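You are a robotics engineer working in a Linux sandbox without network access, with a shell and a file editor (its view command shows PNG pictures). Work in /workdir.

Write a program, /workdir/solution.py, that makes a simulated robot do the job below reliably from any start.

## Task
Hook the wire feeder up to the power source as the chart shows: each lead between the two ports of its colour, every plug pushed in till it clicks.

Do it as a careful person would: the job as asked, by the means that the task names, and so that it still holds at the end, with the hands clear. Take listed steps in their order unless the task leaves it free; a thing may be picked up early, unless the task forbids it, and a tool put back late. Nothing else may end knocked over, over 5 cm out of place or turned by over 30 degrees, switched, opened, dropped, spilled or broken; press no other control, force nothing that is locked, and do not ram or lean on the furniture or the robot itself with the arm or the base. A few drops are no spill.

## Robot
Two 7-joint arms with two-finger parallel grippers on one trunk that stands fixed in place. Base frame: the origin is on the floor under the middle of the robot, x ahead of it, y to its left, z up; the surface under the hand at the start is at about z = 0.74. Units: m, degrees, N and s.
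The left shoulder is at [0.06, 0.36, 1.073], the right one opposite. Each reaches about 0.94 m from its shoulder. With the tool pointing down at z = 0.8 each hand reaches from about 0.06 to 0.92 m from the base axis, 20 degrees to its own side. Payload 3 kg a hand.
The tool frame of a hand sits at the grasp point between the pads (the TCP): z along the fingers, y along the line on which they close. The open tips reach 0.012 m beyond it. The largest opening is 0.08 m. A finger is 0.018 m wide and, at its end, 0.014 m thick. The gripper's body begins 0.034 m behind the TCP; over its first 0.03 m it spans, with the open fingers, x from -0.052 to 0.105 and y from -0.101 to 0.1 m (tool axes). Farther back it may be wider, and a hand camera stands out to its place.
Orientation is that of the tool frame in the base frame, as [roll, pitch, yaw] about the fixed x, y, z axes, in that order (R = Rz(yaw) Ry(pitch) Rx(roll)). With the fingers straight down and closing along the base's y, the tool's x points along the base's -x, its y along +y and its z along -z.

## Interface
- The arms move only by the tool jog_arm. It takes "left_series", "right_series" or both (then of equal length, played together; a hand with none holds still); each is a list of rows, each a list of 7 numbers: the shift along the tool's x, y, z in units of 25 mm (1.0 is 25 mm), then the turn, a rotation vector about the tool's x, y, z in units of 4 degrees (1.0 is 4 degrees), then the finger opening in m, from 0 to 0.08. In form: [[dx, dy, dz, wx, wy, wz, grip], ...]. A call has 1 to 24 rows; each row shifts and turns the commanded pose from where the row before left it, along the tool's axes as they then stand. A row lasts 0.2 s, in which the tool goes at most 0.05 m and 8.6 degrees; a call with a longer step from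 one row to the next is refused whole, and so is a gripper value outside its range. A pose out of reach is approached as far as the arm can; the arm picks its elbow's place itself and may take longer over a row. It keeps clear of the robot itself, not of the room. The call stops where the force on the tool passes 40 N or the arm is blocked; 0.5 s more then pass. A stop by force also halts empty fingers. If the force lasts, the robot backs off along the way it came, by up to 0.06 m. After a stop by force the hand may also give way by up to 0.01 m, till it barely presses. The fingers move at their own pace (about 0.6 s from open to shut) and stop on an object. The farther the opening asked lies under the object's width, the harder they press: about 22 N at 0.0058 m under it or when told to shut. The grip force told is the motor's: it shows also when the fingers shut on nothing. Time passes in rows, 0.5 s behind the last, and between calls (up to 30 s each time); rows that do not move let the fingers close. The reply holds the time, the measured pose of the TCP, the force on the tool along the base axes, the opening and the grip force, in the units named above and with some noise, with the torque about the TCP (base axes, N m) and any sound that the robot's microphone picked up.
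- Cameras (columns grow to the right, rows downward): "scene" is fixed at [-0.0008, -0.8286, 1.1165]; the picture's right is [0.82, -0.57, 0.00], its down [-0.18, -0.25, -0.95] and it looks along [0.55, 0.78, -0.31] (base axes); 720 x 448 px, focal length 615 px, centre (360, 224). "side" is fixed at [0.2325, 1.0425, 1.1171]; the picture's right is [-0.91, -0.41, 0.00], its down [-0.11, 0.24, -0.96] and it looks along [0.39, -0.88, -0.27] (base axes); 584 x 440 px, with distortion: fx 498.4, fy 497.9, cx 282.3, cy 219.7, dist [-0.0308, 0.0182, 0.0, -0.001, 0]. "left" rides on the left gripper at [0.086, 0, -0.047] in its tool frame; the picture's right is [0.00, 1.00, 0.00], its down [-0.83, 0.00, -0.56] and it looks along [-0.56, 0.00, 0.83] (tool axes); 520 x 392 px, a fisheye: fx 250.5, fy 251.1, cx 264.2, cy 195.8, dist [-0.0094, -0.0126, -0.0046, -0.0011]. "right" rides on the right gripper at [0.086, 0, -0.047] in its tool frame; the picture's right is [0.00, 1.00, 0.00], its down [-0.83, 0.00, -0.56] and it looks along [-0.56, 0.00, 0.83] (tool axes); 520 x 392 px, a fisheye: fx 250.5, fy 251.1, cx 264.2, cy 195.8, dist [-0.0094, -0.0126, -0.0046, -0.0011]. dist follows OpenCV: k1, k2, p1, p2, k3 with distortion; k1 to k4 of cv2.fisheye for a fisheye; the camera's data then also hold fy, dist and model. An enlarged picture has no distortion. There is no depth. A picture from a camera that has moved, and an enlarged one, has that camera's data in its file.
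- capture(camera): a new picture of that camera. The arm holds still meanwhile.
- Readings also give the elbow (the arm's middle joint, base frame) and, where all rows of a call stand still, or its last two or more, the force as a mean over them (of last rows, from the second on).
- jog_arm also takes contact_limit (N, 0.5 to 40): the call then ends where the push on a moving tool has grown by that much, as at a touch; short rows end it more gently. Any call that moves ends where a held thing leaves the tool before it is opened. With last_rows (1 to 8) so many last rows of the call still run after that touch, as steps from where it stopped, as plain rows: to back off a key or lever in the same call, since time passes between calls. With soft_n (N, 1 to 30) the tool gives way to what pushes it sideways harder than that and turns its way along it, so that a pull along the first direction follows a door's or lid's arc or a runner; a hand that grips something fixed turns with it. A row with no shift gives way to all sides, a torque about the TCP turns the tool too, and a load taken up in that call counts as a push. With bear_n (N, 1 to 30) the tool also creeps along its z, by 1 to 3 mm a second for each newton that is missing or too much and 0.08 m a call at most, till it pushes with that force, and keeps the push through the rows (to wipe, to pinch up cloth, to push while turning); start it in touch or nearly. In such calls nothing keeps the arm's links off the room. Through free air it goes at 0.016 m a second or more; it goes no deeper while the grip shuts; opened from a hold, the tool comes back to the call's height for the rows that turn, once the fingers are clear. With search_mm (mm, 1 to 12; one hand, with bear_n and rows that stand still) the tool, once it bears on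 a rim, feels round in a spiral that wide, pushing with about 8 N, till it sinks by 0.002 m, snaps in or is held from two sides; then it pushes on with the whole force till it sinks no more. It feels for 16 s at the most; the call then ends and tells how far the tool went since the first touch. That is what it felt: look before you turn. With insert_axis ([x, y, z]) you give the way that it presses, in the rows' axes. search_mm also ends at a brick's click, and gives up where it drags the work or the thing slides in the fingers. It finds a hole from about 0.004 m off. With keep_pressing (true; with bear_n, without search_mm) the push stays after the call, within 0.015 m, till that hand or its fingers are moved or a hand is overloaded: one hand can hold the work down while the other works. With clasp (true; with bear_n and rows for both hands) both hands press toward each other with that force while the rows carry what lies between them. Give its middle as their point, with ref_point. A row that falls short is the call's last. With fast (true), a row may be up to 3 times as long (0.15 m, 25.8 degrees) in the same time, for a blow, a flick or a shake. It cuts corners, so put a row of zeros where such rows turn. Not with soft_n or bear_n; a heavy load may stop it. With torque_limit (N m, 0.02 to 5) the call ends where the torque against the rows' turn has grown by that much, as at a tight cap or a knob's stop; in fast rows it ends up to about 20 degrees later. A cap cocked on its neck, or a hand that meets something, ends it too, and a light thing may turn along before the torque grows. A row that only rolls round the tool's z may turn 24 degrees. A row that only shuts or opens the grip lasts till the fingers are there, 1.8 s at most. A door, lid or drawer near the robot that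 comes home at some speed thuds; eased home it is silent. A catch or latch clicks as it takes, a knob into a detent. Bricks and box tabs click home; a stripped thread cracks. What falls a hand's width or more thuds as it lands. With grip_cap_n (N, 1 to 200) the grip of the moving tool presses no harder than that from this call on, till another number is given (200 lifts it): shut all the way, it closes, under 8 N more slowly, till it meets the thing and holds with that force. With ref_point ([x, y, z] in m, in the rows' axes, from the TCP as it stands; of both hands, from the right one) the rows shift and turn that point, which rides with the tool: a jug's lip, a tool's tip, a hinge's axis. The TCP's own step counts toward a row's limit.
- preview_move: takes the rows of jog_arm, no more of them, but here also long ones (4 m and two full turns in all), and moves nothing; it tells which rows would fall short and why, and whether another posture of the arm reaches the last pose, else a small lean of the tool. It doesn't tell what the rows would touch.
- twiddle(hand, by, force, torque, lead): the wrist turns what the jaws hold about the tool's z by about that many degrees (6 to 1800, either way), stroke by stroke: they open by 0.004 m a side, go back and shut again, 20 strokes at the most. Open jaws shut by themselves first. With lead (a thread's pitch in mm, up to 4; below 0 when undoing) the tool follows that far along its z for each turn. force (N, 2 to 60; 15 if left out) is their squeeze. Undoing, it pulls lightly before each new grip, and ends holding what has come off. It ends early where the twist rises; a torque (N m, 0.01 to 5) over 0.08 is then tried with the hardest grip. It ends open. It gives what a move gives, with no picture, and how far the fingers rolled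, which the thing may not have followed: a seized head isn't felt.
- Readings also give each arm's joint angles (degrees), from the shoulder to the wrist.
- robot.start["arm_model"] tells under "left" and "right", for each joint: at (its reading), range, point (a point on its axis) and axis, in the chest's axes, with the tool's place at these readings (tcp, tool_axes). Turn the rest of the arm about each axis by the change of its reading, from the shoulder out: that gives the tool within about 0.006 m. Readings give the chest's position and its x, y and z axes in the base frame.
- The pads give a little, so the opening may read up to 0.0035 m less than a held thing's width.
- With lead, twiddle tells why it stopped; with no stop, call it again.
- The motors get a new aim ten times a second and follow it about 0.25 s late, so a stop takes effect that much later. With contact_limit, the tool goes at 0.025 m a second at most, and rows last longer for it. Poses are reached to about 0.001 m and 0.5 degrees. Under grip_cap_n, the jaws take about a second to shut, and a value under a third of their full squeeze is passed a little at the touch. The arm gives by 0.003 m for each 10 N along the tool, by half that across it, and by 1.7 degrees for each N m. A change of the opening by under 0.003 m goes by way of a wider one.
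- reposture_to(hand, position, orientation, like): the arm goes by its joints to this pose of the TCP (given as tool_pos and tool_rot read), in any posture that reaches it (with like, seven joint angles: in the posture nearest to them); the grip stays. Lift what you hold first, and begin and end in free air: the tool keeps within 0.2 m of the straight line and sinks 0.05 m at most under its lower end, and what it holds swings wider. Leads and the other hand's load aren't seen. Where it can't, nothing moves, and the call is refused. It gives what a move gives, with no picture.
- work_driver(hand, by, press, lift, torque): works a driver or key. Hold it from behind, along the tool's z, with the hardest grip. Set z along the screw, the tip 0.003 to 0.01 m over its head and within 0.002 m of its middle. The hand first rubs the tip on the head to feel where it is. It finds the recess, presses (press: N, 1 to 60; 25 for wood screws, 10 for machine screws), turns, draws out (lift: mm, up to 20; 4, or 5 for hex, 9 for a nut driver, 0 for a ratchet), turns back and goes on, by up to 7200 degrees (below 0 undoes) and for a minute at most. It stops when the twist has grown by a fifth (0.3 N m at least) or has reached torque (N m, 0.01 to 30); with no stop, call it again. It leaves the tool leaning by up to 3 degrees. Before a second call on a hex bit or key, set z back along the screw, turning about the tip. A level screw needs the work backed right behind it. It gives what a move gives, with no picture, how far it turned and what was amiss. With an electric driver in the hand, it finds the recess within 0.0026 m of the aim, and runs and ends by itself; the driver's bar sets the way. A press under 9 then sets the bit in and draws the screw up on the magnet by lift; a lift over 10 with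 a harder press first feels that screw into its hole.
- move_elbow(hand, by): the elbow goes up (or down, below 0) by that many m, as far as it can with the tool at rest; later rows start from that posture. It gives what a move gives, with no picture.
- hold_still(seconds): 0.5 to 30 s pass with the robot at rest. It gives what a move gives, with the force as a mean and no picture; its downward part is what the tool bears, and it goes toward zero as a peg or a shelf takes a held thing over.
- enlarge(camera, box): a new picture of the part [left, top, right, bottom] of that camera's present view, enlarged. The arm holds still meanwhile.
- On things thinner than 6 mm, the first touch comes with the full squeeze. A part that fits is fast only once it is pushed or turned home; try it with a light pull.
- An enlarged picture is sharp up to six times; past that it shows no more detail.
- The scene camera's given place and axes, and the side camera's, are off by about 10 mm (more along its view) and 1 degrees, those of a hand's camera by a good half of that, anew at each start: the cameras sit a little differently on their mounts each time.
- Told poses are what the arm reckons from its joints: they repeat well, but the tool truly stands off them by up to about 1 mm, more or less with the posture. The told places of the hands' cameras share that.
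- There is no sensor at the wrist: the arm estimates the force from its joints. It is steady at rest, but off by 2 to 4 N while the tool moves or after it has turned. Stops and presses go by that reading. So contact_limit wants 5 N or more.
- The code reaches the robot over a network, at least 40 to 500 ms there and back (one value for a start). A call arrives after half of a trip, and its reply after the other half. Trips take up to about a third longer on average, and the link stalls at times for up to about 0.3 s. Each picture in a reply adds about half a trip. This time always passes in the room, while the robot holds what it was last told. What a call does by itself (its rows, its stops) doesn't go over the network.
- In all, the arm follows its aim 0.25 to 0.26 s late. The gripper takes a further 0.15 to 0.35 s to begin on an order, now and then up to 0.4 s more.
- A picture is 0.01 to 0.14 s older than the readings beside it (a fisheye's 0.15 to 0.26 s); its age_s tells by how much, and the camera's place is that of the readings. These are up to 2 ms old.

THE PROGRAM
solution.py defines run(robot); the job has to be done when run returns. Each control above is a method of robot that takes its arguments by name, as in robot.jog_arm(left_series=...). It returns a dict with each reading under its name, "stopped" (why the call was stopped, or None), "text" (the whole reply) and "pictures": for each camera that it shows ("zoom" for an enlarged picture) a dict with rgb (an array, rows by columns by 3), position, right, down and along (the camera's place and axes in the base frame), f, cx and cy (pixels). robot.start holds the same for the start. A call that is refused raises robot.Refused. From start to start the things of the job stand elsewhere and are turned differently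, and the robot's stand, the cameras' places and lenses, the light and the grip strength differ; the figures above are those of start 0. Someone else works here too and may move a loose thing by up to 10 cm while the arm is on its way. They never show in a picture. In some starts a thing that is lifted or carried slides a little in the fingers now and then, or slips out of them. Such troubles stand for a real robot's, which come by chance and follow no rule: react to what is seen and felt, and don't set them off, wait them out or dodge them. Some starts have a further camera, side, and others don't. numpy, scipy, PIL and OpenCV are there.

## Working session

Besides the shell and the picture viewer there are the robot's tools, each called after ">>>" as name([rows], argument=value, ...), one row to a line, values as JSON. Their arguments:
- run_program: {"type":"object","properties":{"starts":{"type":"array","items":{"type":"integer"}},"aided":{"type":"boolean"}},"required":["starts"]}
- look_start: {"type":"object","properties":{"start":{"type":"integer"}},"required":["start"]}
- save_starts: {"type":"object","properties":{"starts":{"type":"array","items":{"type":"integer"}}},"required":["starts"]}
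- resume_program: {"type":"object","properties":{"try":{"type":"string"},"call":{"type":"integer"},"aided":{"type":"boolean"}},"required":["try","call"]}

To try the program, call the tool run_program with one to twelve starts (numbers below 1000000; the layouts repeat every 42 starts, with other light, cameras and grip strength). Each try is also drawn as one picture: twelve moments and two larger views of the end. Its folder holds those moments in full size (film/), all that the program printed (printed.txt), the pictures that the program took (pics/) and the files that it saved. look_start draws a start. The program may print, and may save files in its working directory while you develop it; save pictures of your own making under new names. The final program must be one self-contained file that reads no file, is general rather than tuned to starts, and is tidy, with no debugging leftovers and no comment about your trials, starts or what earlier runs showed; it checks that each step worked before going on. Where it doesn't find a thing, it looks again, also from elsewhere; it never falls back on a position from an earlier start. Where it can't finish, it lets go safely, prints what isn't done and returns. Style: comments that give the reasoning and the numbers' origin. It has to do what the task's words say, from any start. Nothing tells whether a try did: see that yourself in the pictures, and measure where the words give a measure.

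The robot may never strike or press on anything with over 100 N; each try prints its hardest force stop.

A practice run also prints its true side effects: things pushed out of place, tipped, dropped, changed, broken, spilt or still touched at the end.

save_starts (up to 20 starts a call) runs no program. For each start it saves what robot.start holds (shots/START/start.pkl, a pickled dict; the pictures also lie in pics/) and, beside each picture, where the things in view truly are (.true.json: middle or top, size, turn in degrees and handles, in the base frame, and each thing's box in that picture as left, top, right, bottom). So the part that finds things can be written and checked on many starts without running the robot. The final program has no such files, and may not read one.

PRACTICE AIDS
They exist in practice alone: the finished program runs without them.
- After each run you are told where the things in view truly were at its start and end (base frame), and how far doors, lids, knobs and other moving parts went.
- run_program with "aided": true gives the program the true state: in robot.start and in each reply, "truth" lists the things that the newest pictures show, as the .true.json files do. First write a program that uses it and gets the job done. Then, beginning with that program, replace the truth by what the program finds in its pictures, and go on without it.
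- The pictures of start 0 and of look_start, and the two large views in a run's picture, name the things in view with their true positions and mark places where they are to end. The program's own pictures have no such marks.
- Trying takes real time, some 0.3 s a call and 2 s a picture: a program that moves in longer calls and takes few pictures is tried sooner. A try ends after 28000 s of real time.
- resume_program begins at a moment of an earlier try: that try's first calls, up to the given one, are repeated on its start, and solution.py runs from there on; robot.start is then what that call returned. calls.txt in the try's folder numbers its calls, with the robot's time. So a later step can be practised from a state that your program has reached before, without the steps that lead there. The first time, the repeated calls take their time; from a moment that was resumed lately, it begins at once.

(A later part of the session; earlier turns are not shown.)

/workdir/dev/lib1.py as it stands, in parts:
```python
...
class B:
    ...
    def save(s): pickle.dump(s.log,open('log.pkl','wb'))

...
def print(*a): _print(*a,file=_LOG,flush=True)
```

```bash
cd /workdir; sed -n 1180,1475p solution.py
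```

```text
        leads = {colour: lead for colour, lead in leads.items() if lead}
        return leads, set(count_under(sights, leads))

    def loose(self, colour):
        return tuple(end for end in (0, 1) if (colour, end) not in self.seated)

    def locate(self, hand, plug, flip, later):
        """The exact pose of a plug on the bench from two close looks, or None if it has gone."""
        site, yaw, grip = self.site, wrap(plug.yaw + flip), self.grip_pose(hand, plug, flip)
        spots = around(plug.centre, yaw, np.array(list(product((0.03, 0, -0.03), (0.055, -0.055)))))
        # The first look is from beside the plug, wherever the hand has room and reach; the second from above.
        room = np.minimum(site.room(around(spots, yaw, BODY)).min(1), 0.02)
        room -= over(np.abs(span(hand, spots) - np.mean(REACH)), 0.19, 1)
        self.arms.opening[hand], sights = 0.05, []
        for pose in (at_height(pose_at(spots[room.argmax()], yaw, min(grip[4], -6), grip[5]), site.bench + 0.125),
                     at_height(grip, site.bench + 0.08)):
            if not self.go(hand, pose, plug.centre, *later):
                return None
            sights.append(self.look(hand, plug.centre, 200))
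        score, found = fit_plug(sights, plug, [0.004, 0.004, 0.003, 7, 5])
        # The grey plug has the least contrast to the bench and scores about 0.5.
        return found if score > 0.42 and painted(sights, found) > 0.5 else None

    def measure_held(self, hand, plug, end):
        """The pose of the held plug in front of its port, or None. A hand's own camera looks along
        the plug, so the other hand's looks from the side, over the plugs next to it. Both
        pictures are tied to the outlines on the panel, which cancels the arms' errors."""
        other, panel = OTHER[hand], self.site.panels[end]
        inward, yaw = heading(panel[3]), panel[3] - 64 * SIDE[other]
        self.arms.opening[other] = 0.08
        self.arms.move(other, pose_at(plug.at(0.025) - 0.3 * direction(yaw, -12), yaw, 15), settle=3)
        sights = [self.look(other, plug.at(0.025), 96), self.look(hand, plug.centre, 170)]
        for sight, way in zip(sights, (inward, np.cross(UP, inward))):
            score, shift = register(sight, panel, np.array([way, UP]), 0.004)
            if score > 0.25:
                sight.position = sight.position - shift
        score, found = fit_plug(sights, plug, [0.003, 0.001, 0.002, 2, 6])
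        return found if score > 0.38 and painted(sights[1:], found) > 0.4 else None

    # ------------------------------------------------------------ handling

    def grip_pose(self, hand, plug, flip, rise=GRIP_RISE):
        """The pose that grips a plug from above. Near a machine the hand may stand askew, as the
        closing fingers turn the plug square. Near the shoulder it leans, to keep the wrist, which
        is 0.3 m up the hand, within the folded elbow's reach."""
        place = plug.at(GRIP_STATION) + rise * UP
        place[2] = max(place[2], self.site.bench + 0.0148)  # the tips then just clear the bench
        askew = np.array([0, -8, 8, -15, 15, -22, 22])
        yaws = wrap(plug.yaw + flip) + askew
        yaw = yaws[np.minimum(self.site.room(around(place, yaws, BODY)).min(1), 0.01).argmax()]
        lean = LEAN + np.clip(-plug.pitch if flip else plug.pitch, -20, 25)
        outward = heading([yaw, yaw + 90]) @ unit(from_shoulder(hand, place))
        tilt = over(REACH[0] + 0.01, span(hand, place), 0.3) * outward
        return pose_at(place + 0.015 * abs(tilt[1]) * UP, yaw, *([lean, 0] - np.degrees(tilt)))

    def rise_for(self, colour, end):
        """Where the other machine stands farther forward than the port, the gripper's body has to
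        pass over its step, which is 39.5 mm over the bores: then the plug is held lower in the fingers."""
        home = self.site.home(colour, end)
        wings = around(home.at(home.shape.shoulder - 0.007), home.yaw, np.outer([-0.1, -0.06, 0.06, 0.1], [0, 1]))
        return 0.0085 if self.site.room(wings).min() < 0 else GRIP_RISE

    def holds(self, hand, width):
        """The pads give up to 3.5 mm; a plug caught askew or with a cable reads wider."""
        return -0.0035 < self.arms.gap(hand) - width < 0.002

    def take(self, hand, pose, axis, width):
        """Come down on something of this axis and width and shut the fingers. Whether they hold it."""
        arms = self.arms
        arms.opening[hand] = width + PLAY + 0.02 * abs(axis @ heading(pose[3] + 90))
        arms.move(hand, at_height(pose, max(pose[2] + 0.04, self.site.bench + 0.075)), settle=2)
        if not arms.move(hand, pose, **GENTLY):
            arms.move(hand, arms.aim[hand] + pose_at(0.001 * UP))
        if arms.aim[hand][2] - pose[2] > 0.01:
            return False
        arms.grip(hand, 0.0)
        return self.holds(hand, width)

    def let_go(self, hand):
        arms = self.arms
        if arms.opening[hand] == 0:
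            arms.grip(hand, max(arms.gap(hand), 0.012) + PLAY)
        arms.move(hand, at_height(arms.aim[hand], max(arms.aim[hand][2], BENCH_Z + 0.13)), step=0.025)

    def route(self, hand, start, goal):
        """Up, back from the machines, and round the shoulder to over the goal."""
        turning = pose_at(self.site.drawn_back(start[:3], goal[:3]), *start[3:])
        poses = np.array([start, *np.linspace(turning, goal, int(np.linalg.norm((goal - turning)[:2]) / 0.07) + 2)])
        between = poses[1:-1]
        wrists = np.array([pose[:3] - 0.3 * hand_axes(*pose[3:])[:, 2] for pose in between])
        between[:, :3] += over(0.31, span(hand, wrists), 1)[:, None] * unit(from_shoulder(hand, wrists))
        return [at_height(pose, self.site.bench + CARRY_HEIGHT) for pose in poses]

    def carry(self, hand, goal, width):
        arms = self.arms
        return arms.move(hand, *self.route(hand, arms.aim[hand], goal), step=0.025) and arms.gap(hand) > width / 2

    def put_down(self, hand, pose, width):
        if not self.carry(hand, pose, width):
            return False
        self.arms.move(hand, pose + pose_at(0.035 * UP), step=0.02)
        self.arms.move(hand, pose + pose_at(0.001 * UP), **GENTLY)
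        return True

    def line_up(self, hand, plug, end):
        """The pose that brings the held plug's tip, level and square, to the mouth of its port, or
        None if the plug sits too badly in the fingers for that. `plug` is its expected pose."""
        arms, home, port = self.arms, self.site.home(plug.colour, end), self.site.port(plug.colour, end)
        for _ in range(3):
            plug = self.measure_held(hand, plug, end)
            if plug is None or not self.holds(hand, 2 * plug.shape.radius):
                return None
            pose = arms.measured(hand)
            mouth = pose_at(port, pose[3] + np.clip(home.yaw - plug.yaw, -4, 4), np.clip(pose[4] - plug.pitch, -5, 18))
            mouth[:3] += port - moved(plug, pose, mouth).at(plug.shape.tip)
            lined_up = moved(plug, pose, mouth)
            # The fingers reach 9 mm ahead of the TCP and must not meet the panel before the plug does.
            if abs(lined_up.pitch) > 4 or (lined_up.at(plug.shape.shoulder) - mouth[:3]) @ home.axis < 0.013:
                return None
            if abs(mouth[4] - pose[4]) < 5:
                return mouth
            arms.move(hand, mouth - pose_at(STAND_OFF * home.axis), step=0.01)
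            plug = moved(plug, pose, arms.measured(hand))
        return None

    def enter(self, hand, mouth, inward):
        """Feel for the bore round the pose `mouth`. Returns the pose at its true mouth and the
        force reading in free air, or None. The rim resists with 9 N, the bore with 3 to 5."""
        arms, ways = self.arms, np.array([np.cross(UP, inward), UP])
        for offset in ((0, 0), (0, 1), (0, -1), (1, 0), (-1, 0), (1, 1), (-1, -1), (-1, 1), (1, -1), (0, 2), (0, -2)):
            start = mouth + pose_at(0.0015 * np.array(offset) @ ways)
            arms.move(hand, start - pose_at(0.006 * inward), step=0.01)
            arms.move(hand, start - pose_at(0.003 * inward), settle=2)
            free = arms.force(hand)
            for aim in np.arange(0.002, 0.0081, 0.002):
                if not arms.move(hand, start + pose_at(aim * inward), pressing=True):
                    return None
                depth, force = (arms.measured(hand) - start)[:3] @ inward, (free - arms.force(hand)) @ inward
                if depth > 0.003 and force < 8:
                    return start, free
                if force >= 8:
                    break
            arms.move(hand, start - pose_at(0.004 * inward))
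        return None

    def push(self, hand, inward, free):
        """Push the held plug along its bore, over the catch (9 to 15 N). Whether it clicked."""
        arms, start, snaps = self.arms, self.arms.aim[hand], self.arms.sounds["snap"]
        limit = min(arms.reading[hand + "_grip_force"] - 3, 24)  # beyond this the fingers slide
        for _ in range(16):
            load = arms.force(hand) - free
            force, clicked = -load @ inward, arms.sounds["snap"] > snaps
            if clicked and force > 13:
                break
            # The arm bends aside as it pushes, which would jam the plug: give way to side loads.
            aside = load + force * inward
            step = 0.00025 * unit(aside) * np.clip(np.linalg.norm(aside) - 1.5, 0, 4)
            step += inward * np.clip((limit - force) / 3000, 0, 0.0025)  # the arm's stiffness is 3 N/mm
            if not arms.move(hand, arms.aim[hand] + pose_at(step), pressing=True):
                break
        arms.move(hand, arms.measured(hand))
        return arms.sounds["snap"] > snaps

    def plug_in(self, hand, plug, end):
        """Take the plug that the hand has just gripped to its port and push it home."""
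        arms, home, grip = self.arms, self.site.home(plug.colour, end), self.arms.aim[hand]
        rise, axis = (grip[:3] - plug.at(GRIP_STATION)) * UP, direction(grip[3], plug.pitch)
        plug = Plug(plug.colour, grip[:3] - rise - GRIP_STATION * axis, axis)  # as the fingers have centred it
        ready = pose_at(home.at(GRIP_STATION + plug.shape.shoulder - plug.shape.tip - STAND_OFF) + rise, home.yaw, LEAN)
        if not (self.carry(hand, ready, 2 * plug.shape.radius) and arms.move(hand, ready, step=0.015)):
            return False
        for _ in range(2):
            mouth = self.line_up(hand, moved(plug, grip, arms.measured(hand)), end)
            if mouth is None:
                break
            entered = self.enter(hand, mouth, home.axis)
            if entered and self.push(hand, home.axis, entered[1]):
                return True
            out = (mouth - arms.aim[hand])[:3] @ home.axis - STAND_OFF
            arms.move(hand, arms.aim[hand] + pose_at(out * home.axis), step=0.005)
        return False

    def perform(self, move, end):
        """Carry out a planned move, leaving the hand open and raised. Returns how it ended."""
        arms, hand, line, k = self.arms, move.hand, end.line, move.point
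        piece, width = Plug(move.colour, line[k], line[k - 1] - line[k + 1]), 2 * end.radii[k]
        grip = self.grip_pose(hand, piece, move.flip)
        if move.target is None:
            home = self.site.home(move.colour, move.end)
            goal, rise = pose_at(home.at(GRIP_STATION), home.yaw, LEAN), self.rise_for(move.colour, move.end)
        else:
            laid = Plug(move.colour, move.target, heading(piece.yaw + move.turn))
            goal, rise = self.grip_pose(hand, laid, move.flip), GRIP_RISE
        self.go(hand, at_height(grip, self.site.bench + 0.14), goal, settle=1)
        if not arms.reaches(hand, grip, *self.route(hand, grip, goal), goal):
            return OUT_OF_REACH
        if k == 1:
            piece = self.locate(hand, piece, move.flip, [goal])
        outcome = MISSED
        if piece and self.take(hand, self.grip_pose(hand, piece, move.flip, rise), piece.axis, width):
            grip = arms.aim[hand]
            arrived = self.plug_in(hand, piece, move.end) if move.target is None else self.put_down(hand, goal, width)
            if not arrived and arms.gap(hand) > 0.003:  # whatever is still in the fingers goes back
                self.put_down(hand, grip, 0.006)
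            outcome = DONE if arrived else LOST
        self.let_go(hand)
        return outcome

    def inspect(self):
        """Look at all ports from close by and note what is seated. An empty port scores about 0.35,
        a plug 0.5 (black) to 0.8. A plug is pressed again if it is faintly seen, never clicked,
        or stands proud; the catch is 5 mm from home."""
        arms, site = self.arms, self.site
        for end, hand in enumerate(HANDS):
            panel = site.panels[end]
            inward = heading(panel[3])
            arms.opening[hand] = 0.08
            self.go(hand, pose_at(panel[:3] - 0.03 * inward + 0.11 * UP, panel[3], -5))
            sight = self.look(hand, panel[:3] - 0.02 * inward, 350)
            site.follow_panel(panel, sight)
            for colour in COLOURS:
                home = site.home(colour, end)
                score, plug = fit_plug([sight], Plug(colour, home.at(-0.002), inward), [0.002, 0.0007, 0.0005, 1, 1])
                proud = (home.centre - plug.centre) @ inward
                if score < 0.45 or painted([sight], plug) < 0.55:
                    self.seated.discard((colour, end))
                elif score < 0.53 or abs(proud) > 0.003 or (colour, end) not in self.seated:
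                    self.press_home(plug, end)

    def press_home(self, plug, end):
        """Push on a plug that seems to be in its bore. It is seated if it clicks or does not yield."""
        hand, home = min(HANDS, key=lambda hand: span(hand, plug.centre)), self.site.home(plug.colour, end)
        pose = pose_at(home.at(GRIP_STATION - 0.003) + self.rise_for(plug.colour, end) * UP, home.yaw, LEAN)
        self.seated.discard((plug.colour, end))
        self.go(hand, pose + pose_at(0.08 * UP))
        if self.take(hand, pose, plug.axis, 2 * plug.shape.radius):
            clicked = self.push(hand, home.axis, self.arms.force(hand))
            if clicked or (self.arms.measured(hand) - pose)[:3] @ home.axis < 0.0025:
                self.seated.add((plug.colour, end))
        self.let_go(hand)

    # ------------------------------------------------------------ the whole

    def surcharge(self, move):
        """Steers the plan away from what has failed since this plug was last moved, and from
        going round in circles. One loss counts least, as a slip comes by chance."""
        same = [(past, outcome) for past, outcome in self.history if past[:2] == move[:2]]
        failures = 0
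        for past, outcome in takewhile(lambda pair: pair[1] != DONE, reversed(same)):
            kind, point = (past.target is None) == (move.target is None), past.point == move.point
            weights = {OUT_OF_REACH: kind and past.hand == move.hand, MISSED: 1.5 * point, LOST: kind and point}
            failures += weights[outcome]
        shifts = sum(past.target is not None and outcome == DONE for past, outcome in same) * (move.target is not None)
        return 0.4 * failures ** 2 + 0.4 * max(shifts - 3, 0)

    def work(self):
        """Look, plan a move and make it, till an inspection finds all ten plugs seated."""
        self.calibrate()
        pops, due, order = 0, None, None
        for _ in range(60):  # ten plugs to push in, about as many to put aside, and room for mishaps
            if len(self.seated) == 10 or self.arms.sounds["pop"] > pops:
                pops = self.arms.sounds["pop"]
                self.inspect()
                if len(self.seated) == 10:
                    return
            leads, under = self.survey()
            plan = Plan(self.site, leads, under, self.seated, self.surcharge)
            if not any(plan.loose.values()):
                raise GiveUp("no loose plug was found")
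            if not plan.loose.get(due):
                due, order = plan.next_lead()
            move = plan.next_move(due, order)
            outcome = self.perform(move, plan.ends[move.colour, move.end])
            self.history.append((move, outcome))
            if outcome == DONE and move.target is None:
                self.seated.add((move.colour, move.end))
        raise GiveUp("too many attempts")

    def stand_clear(self):
        arms = self.arms
        for hand in HANDS:
            if arms.opening[hand] == 0:  # set down what it still holds
                arms.move(hand, at_height(arms.aim[hand], BENCH_Z + 0.02), **GENTLY)
            self.let_go(hand)
        arms.move_hands({hand: [pose_at([0.38, 0.3 * SIDE[hand], 1.04])] for hand in HANDS})


def run(robot):
    job = Job(robot)
    try:
        job.work()
        print("All ten plugs have clicked into the ports of their colours.")
    except Exception as reason:  # whatever it is, the hands must still let go and stand clear
        missing = [f"{colour} at the {HANDS[end]} machine" for colour in COLOURS for end in job.loose(colour)]
        print(f"Stopped: {reason}. Not plugged in: {', '.join(missing) or 'none, but unchecked'}.")
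    job.stand_clear()
```

```bash
cd /workdir; python3 - <<'E'
from PIL import Image
a=[Image.open(f'runs/019_start36/pics/{n}_zoom.png').convert('RGB') for n in (883,885)]
w=sum(i.width for i in a);h=max(i.height for i in a)
o=Image.new('RGB',(w,h));x=0
for i in a:o.paste(i,(x,0));x+=i.width
o.save('/tmp/end36_inspection.png');print(o.size)
E
cat > /tmp/seg.py <<'E'
import sys,glob
def segs(run):
    L=[l.split() for l in open(run+'/calls.txt')]
    t=0;C=[]
    for l in L:
        C.append((l[3],float(l[1])-t,int(l[0]),float(l[1])));t=float(l[1])
    idx=[i for i,c in enumerate(C) if c[0]=='preview_move']
    for i in idx:
        j=i+1
        while j<len(C) and C[j][0] not in('capture','preview_move'): j+=1
        yield C[i:j]
if __name__=='__main__':
    for s in segs(sys.argv[1]):
        print(s[0][2],int(s[0][3]),' '.join('E' if c[0]=='enlarge' else 'R' if c[0]=='reposture_to' else f'{c[1]:.1f}' for c in s[1:])[:150])
E
python3 /tmp/seg.py runs/019_start36; ls -d runs/017_*; sed -n 1,30p dev/odd.py
```

```text
(1040, 520)
31 47 1.7 E 1.8 E 1.7 4.7 1.2 3.3 1.2 3.1 1.2 1.7 3.2
51 82 1.6 E 1.8 E 1.7 4.7 1.2 3.9 1.2 3.1 1.5 1.8 2.9
71 118 1.6 E 1.7 E 1.7 4.7 1.0 4.6 1.3 3.1 1.2 1.6 3.7
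91 155 1.4 4.8 1.3 2.6 1.3 3.0 1.1 1.6 3.4
107 186 1.7 E 1.8 E 1.7 4.7 1.2 4.7 1.2 3.4 1.4 1.8 3.3
127 225 1.9 4.9 1.2 2.3 1.2 3.1 1.2 1.7 3.8
146 264 1.4 4.3 1.2 2.1 1.3 3.0 1.3 1.6 4.1
165 301 2.1 E 2.2 E 1.8 4.6 1.3 3.0 1.3 3.0 1.7 1.6 2.3
185 337 1.7 E 1.8 E 1.7 4.7 1.2 3.3 1.2 3.9 E E 1.7 1.2 0.9 0.8 0.9 0.8 0.9 0.8 0.9 0.8 0.9 0.8 0.8 1.3 1.4 4.3
220 387 1.6 4.8 1.2 3.3 1.2 3.1 1.2 1.7 2.6 R 1.3
238 421 2.0 4.7 1.0 2.5 1.5 3.0 1.1 1.8 3.9
254 453 1.7 E 1.8 E 1.7 4.7 1.3 3.1 1.2 3.9 E E 1.7 1.3 0.8 1.0 0.9 0.8 0.9 0.8 0.9 0.8 0.9 0.8 0.9 1.2 1.5 4.0
289 502 1.4 4.7 1.2 3.5 1.2 3.1 1.2 1.7 3.6
305 534 1.6 E 1.8 E 1.6 4.7 1.2 3.9 1.2 3.0 1.3 1.6 3.3
325 569 2.0 4.4 1.3 2.6 1.3 3.0 1.3 1.6 3.1
341 599 1.7 E 1.8 E 1.8 4.4 1.3 3.4 1.2 3.4 1.6 1.6 3.1
361 634 1.8 E 1.9 E 1.7 4.7 1.2 2.9 1.4 3.0 5.7 1.6 2.4
381 674 1.7 E 1.8 E 1.8 4.5 1.2 3.2 1.3 3.8 E E 1.8 1.3 0.8 0.9 0.8 0.9 0.8 0.9 0.8 1.0 0.8 0.9 0.8 1.3 1.4 4.1
416 724 1.7 E 1.8 E 1.8 4.2 1.3 2.0 1.2 1.1 3.0
434 752 1.4 4.7 1.2 2.2 1.3 3.0 1.1 1.6 2.5
450 783 2.4 E 1.8 E 1.9 4.2 1.3 2.2 1.2 1.1 3.8
468 815 2.4 E 1.8 E 1.8 4.2 1.3 3.0 1.2 3.3 E E 1.8 1.3 0.8 0.9 0.8 0.9 0.8 0.9 0.8 0.9 0.8 1.0 0.9 1.2 1.4 4.3
503 864 1.7 E 1.8 E 1.8 4.5 1.2 4.4 1.3 3.1 1.2 1.7 3.6
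523 901 1.6 E 1.8 E 1.7 4.7 1.2 4.8 1.2 3.4 1.2 1.6 2.5
546 944 1.7 E 1.8 E 1.9 4.5 1.2 3.9 1.3 3.4 E E 1.8 1.2 0.9 0.8 0.9 0.8 0.9 0.8 0.9 0.8 0.9 1.4 1.5 4.1
582 999 1.7 E 1.8 E 1.7 4.8 0.8 1.3 3.6 1.4 3.3 E E 1.9 1.3 0.8 0.9 0.8 0.9 0.8 0.9 0.8 0.9 0.8 1.3 1.4 4.2
616 1047 1.4 4.9 1.0 2.3 1.2 3.1 1.2 1.7 2.4
632 1074 1.7 E 1.8 E 1.7 4.9 1.4 4.5 1.2 3.1 1.2 1.8 3.6
652 1111 1.6 E 1.7 E 1.6 4.7 1.0 4.5 1.4 3.8 E E 1.7 1.3 0.8 0.9 0.8 0.9 0.8 0.9 0.8 0.9 0.8 0.9 0.8 0.9 1.2 1.5 4.2
688 1161 1.6 E 1.8 E 1.6 4.7 1.3 3.8 1.3 3.8 E E 1.7 1.2 0.9 0.8 0.9 0.8 0.9 0.8 0.9 0.8 0.9 0.8 0.9 0.8 1.3 1.4 4.3
724 1209 1.7 E 1.8 E 1.7 4.6 1.3 5.4 1.0 1.2 3.1 1.2 1.7 3.8
745 1247 1.6 E 1.8 E 1.7 4.6 1.2 2.1 1.2 1.1 3.4
763 1276 1.6 E 1.8 E 1.7 4.7 1.2 4.5 1.2 3.9 E E 1.8 1.2 0.8 0.9 0.8 0.9 0.8 0.9 0.8 0.9 0.8 0.9 1.5 1.5 4.2
794 1321 1.6 E 1.8 E 2.2 4.7 1.2 4.0 1.2 3.3 E E 1.7 1.2 0.9 0.8 0.9 0.8 0.9 0.8 0.9 0.8 0.9 0.8 1.2 1.6 3.7 E 3.6 E 3.4
runs/017_start44
runs/017_start45
runs/017_start46
runs/017_start47
runs/017_start48
runs/017_start52
runs/017_start53
runs/017_start55
runs/017_start56
runs/017_start58
runs/017_start59
runs/017_start61
import sys,re,glob
from short import short
for d in sorted(glob.glob(f'/workdir/runs/{sys.argv[1]}_*')):
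    run=d.split('/')[-1]; L=short(run,400); print('==',run,len(L))
    for l in L:
        l=re.sub(r' e\([^)]*\)','',l); a,*b=l.split('\n'); w=a.split()
        if re.search('FAIL|FORCE|POP|miss|REACH|BLOCK|AGAIN|REFUSED',a) or float(w[2])>2.2: print(a[:190])
        if b and ' g' in b[0]: print(b[0][:190])
```

View /tmp/end36_inspection.png

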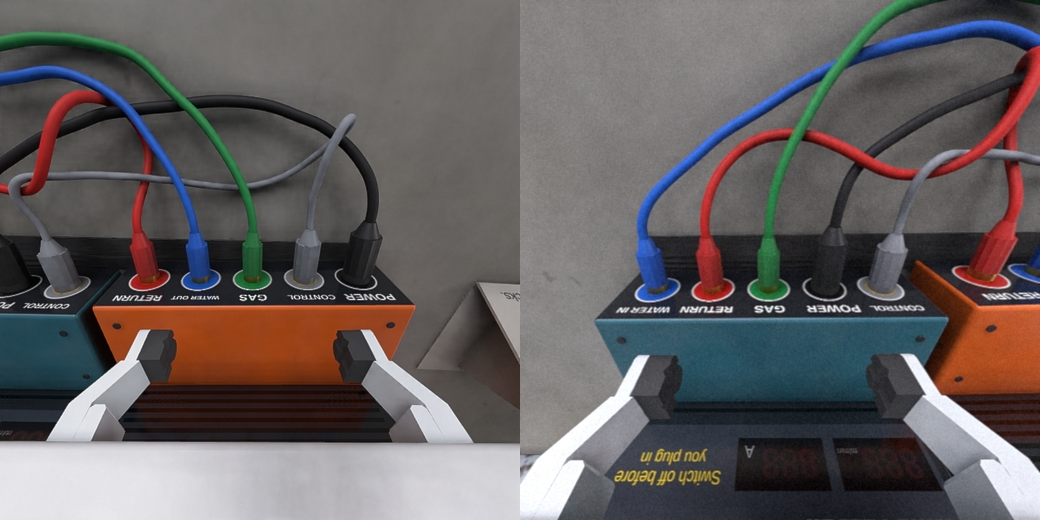

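```bash
cd /workdir; cat > /tmp/count.py <<'E'
import sys,glob
sys.path.insert(0,'/tmp')
from seg import segs
from collections import Counter
def kind(s):
    s=[c for c in s[1:]]
    names=''.join('E' if c[0]=='enlarge' else 'R' if c[0]=='reposture_to' else 'j' for c in s)
    names=names.replace('Rj','')
    if 'EE' in names:
        n=names.count('EE'); tail=names.split('EE')[-1].split('E')[0]
        return ('in' if len(tail)>=11 else 'back') + ('' if n==1 else f'x{n}')
    if names.count('E')>=2:
        tail=names.split('E')[2]
    else: tail=names
    n=len(tail)
    # a put-down has a slow descent of about 3 s as its fourth-last call
    return 'put' if n>=9 else 'lost' if n in (7,8) else 'miss' if n>=3 else 'reach'
for pat in sys.argv[1:]:
    for d in sorted(glob.glob(f'runs/{pat}_*')):
        S=list(segs(d)); K=[kind(s) for s in S]
        print(d.split('/')[-1],dict(Counter(K)))
        for s,k in zip(S,K):
            if k not in('in','put'):
                print('    ',k,s[0][2],int(s[0][3]),' '.join('E' if c[0]=='enlarge' else 'R' if c[0]=='reposture_to' else f'{c[1]:.1f}' for c in s[1:])[:120])
E
python3 /tmp/count.py 017; cd dev; python3 odd.py 017 | grep -E '==|FAIL|FORCE|POP|miss|REACH' | cut -c1-130
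```

```text
017_start44 {'put': 10, 'in': 10}
017_start45 {'put': 9, 'in': 10}
017_start46 {'put': 14, 'miss': 1, 'lost': 3, 'in': 10}
     miss 91 169 2.1 2.8 1.4 1.4 1.8 3.5
     lost 180 342 1.8 E 2.1 E 2.0 3.2 1.4 2.7 1.3 1.2 2.7
     lost 233 431 1.8 E 2.0 E 2.1 3.2 1.4 2.8 1.4 1.4 2.6
     lost 470 846 1.8 E 2.0 E 2.1 3.2 1.3 2.0 1.4 1.2 3.5
017_start47 {'put': 10, 'in': 10, 'miss': 6, 'lost': 1}
     miss 380 555 1.5 E 1.7 E 1.9 2.2 0.8 1.4 3.6
     miss 396 579 1.5 E 1.7 E 1.9 2.1 0.8 1.4 3.6
     miss 412 602 1.5 E 1.7 E 1.9 2.1 0.7 1.4 3.6 R 1.1
     miss 430 628 1.6 E 1.7 E 1.9 2.4 0.8 1.4 3.5
     lost 446 651 1.6 E 1.7 E 1.7 3.0 1.2 2.0 1.2 1.0 3.6
     miss 499 726 1.8 E 1.9 E 1.9 2.1 0.7 1.4 3.8
     miss 515 750 1.8 E 1.9 E 1.8 2.2 0.8 1.4 3.6
017_start48 {'put': 8, 'in': 10}
017_start52 {'put': 9, 'in': 10, 'lost': 1}
     lost 411 631 1.7 E 1.8 E 1.8 3.1 1.2 2.4 1.2 1.1 3.3
017_start53 {'put': 10, 'in': 10}
017_start55 {'put': 12, 'in': 10}
017_start56 {'put': 12, 'lost': 1, 'in': 10}
     lost 71 128 1.8 E 2.1 E 2.1 3.2 1.4 3.1 1.5 1.2 2.6
017_start58 {'put': 11, 'in': 10, 'lost': 2}
     lost 189 322 1.6 E 1.8 E 1.8 3.1 1.4 2.7 1.3 1.0 2.5
     lost 584 928 1.7 E 1.8 E 1.7 3.0 1.3 2.5 1.3 1.1 3.0 R 1.3
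017_start59 {'put': 10, 'in': 10}
017_start61 {'put': 15, 'in': 10}
== 017_start44 20
== 017_start45 19
== 017_start46 28
4|89 N0t3r 0.9  g-6.4 FAIL
9|178 R1r 0.1  L0.79 g-1.1 SLIP FAIL
11|231 R1r 0.5  L0.78 g-1.1 THUD SLIP FAIL
20|468 G0l 0.1  L0.50 g-1.2 SLIP FAIL
== 017_start47 27
14|378 U1~l 0.8  L0.79 err[-1.0, -0.2, 0.1, 173.0, -0.0] B25 FAIL
15|394 U1~l 1.2  L0.79 err[-0.9, -0.5, 0.2, 173.0, -1.0] FORCE B25 FAIL
16|410 U1~l 2.4  L0.79 err[-0.7, -0.4, 0.1, 173.0, -0.0] FORCE B26 FAIL
17|428 U1~l 4.8  L0.79 err[-0.9, -0.4, 0.4, 173.0, -1.0] B24 FAIL
18|444 U0l 7.3  L0.79 g-1.1 SLIP FAIL
20|497 U1r 1.1  L0.78 B29 FAIL
21|513 U1r 1.5  L0.78 B27 FAIL
== 017_start48 19
 REACH
== 017_start52 21
15|409 U1r 0.1  L0.80 g-1.0 SLIP FAIL
== 017_start53 20
== 017_start55 22
== 017_start56 23
3|69 K0~l 0.6  L0.66 g-0.4 THUD SLIP FAIL
== 017_start58 23
8|187 R0l 0.1  L0.79 g-1.3 THUD SLIP FAIL
22|582 N1r 0.0  L0.75 g-0.9 SLIP FAIL
== 017_start59 21
== 017_start61 25
```

```bash
cd /workdir; python3 /tmp/count.py 018 019
```

```text
018_start20 {'put': 8, 'in': 10}
018_start21 {'put': 14, 'lost': 3, 'in': 10}
     lost 85 163 1.8 E 2.0 E 2.2 4.6 1.5 2.6 1.4 1.2 2.9
     lost 535 989 1.8 E 2.1 E 2.0 4.8 1.5 2.8 1.5 1.2 3.2
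     lost 583 1071 1.8 E 2.2 E 2.0 4.8 1.4 3.9 1.5 1.2 4.0
018_start22 {'put': 16, 'in': 10}
018_start23 {'put': 10, 'in': 10}
018_start24 {'put': 9, 'in': 10, 'lost': 1}
     lost 343 576 1.7 E 1.8 E 1.8 4.8 1.1 1.9 1.3 1.1 3.5
018_start25 {'put': 9, 'lost': 1, 'in': 10}
     lost 75 127 1.7 E 1.9 E 1.8 4.7 1.2 2.4 1.3 1.1 2.5
018_start26 {'put': 7, 'in': 10}
018_start27 {'put': 7, 'in': 10, 'lost': 1}
     lost 473 743 1.6 E 1.7 E 1.7 4.7 1.2 3.0 1.3 1.0 2.9
018_start28 {'put': 8, 'in': 10}
018_start29 {'put': 12, 'in': 10, 'lost': 1}
     lost 434 838 2.0 E 2.2 E 2.1 5.0 1.5 3.5 1.5 1.4 3.1
018_start30 {'put': 11, 'lost': 1, 'in': 10}
     lost 163 299 1.7 E 1.8 E 1.8 4.6 1.3 2.2 1.3 1.0 2.9
018_start31 {'put': 8, 'in': 10}
019_start32 {'put': 8, 'in': 10}
019_start33 {'put': 9, 'in': 10}
019_start34 {'put': 7, 'in': 10}
019_start35 {'put': 10, 'in': 10}
019_start36 {'put': 21, 'in': 10, 'lost': 3}
     lost 416 724 1.7 E 1.8 E 1.8 4.2 1.3 2.0 1.2 1.1 3.0
     lost 450 783 2.4 E 1.8 E 1.9 4.2 1.3 2.2 1.2 1.1 3.8
     lost 745 1247 1.6 E 1.8 E 1.7 4.6 1.2 2.1 1.2 1.1 3.4
019_start37 {'put': 11, 'in': 10}
019_start38 {'put': 9, 'in': 10}
019_start39 {'put': 9, 'in': 10}
019_start40 {'put': 7, 'lost': 2, 'in': 10}
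     lost 51 86 1.7 E 1.9 E 1.8 4.9 1.3 3.3 1.4 1.1 2.9
     lost 269 439 1.7 E 1.8 E 1.8 4.7 1.3 2.6 1.3 1.2 2.5
019_start41 {'put': 7, 'in': 10, 'lost': 1}
     lost 396 613 1.7 E 2.1 E 1.6 4.7 1.2 2.0 1.3 1.0 3.4
```

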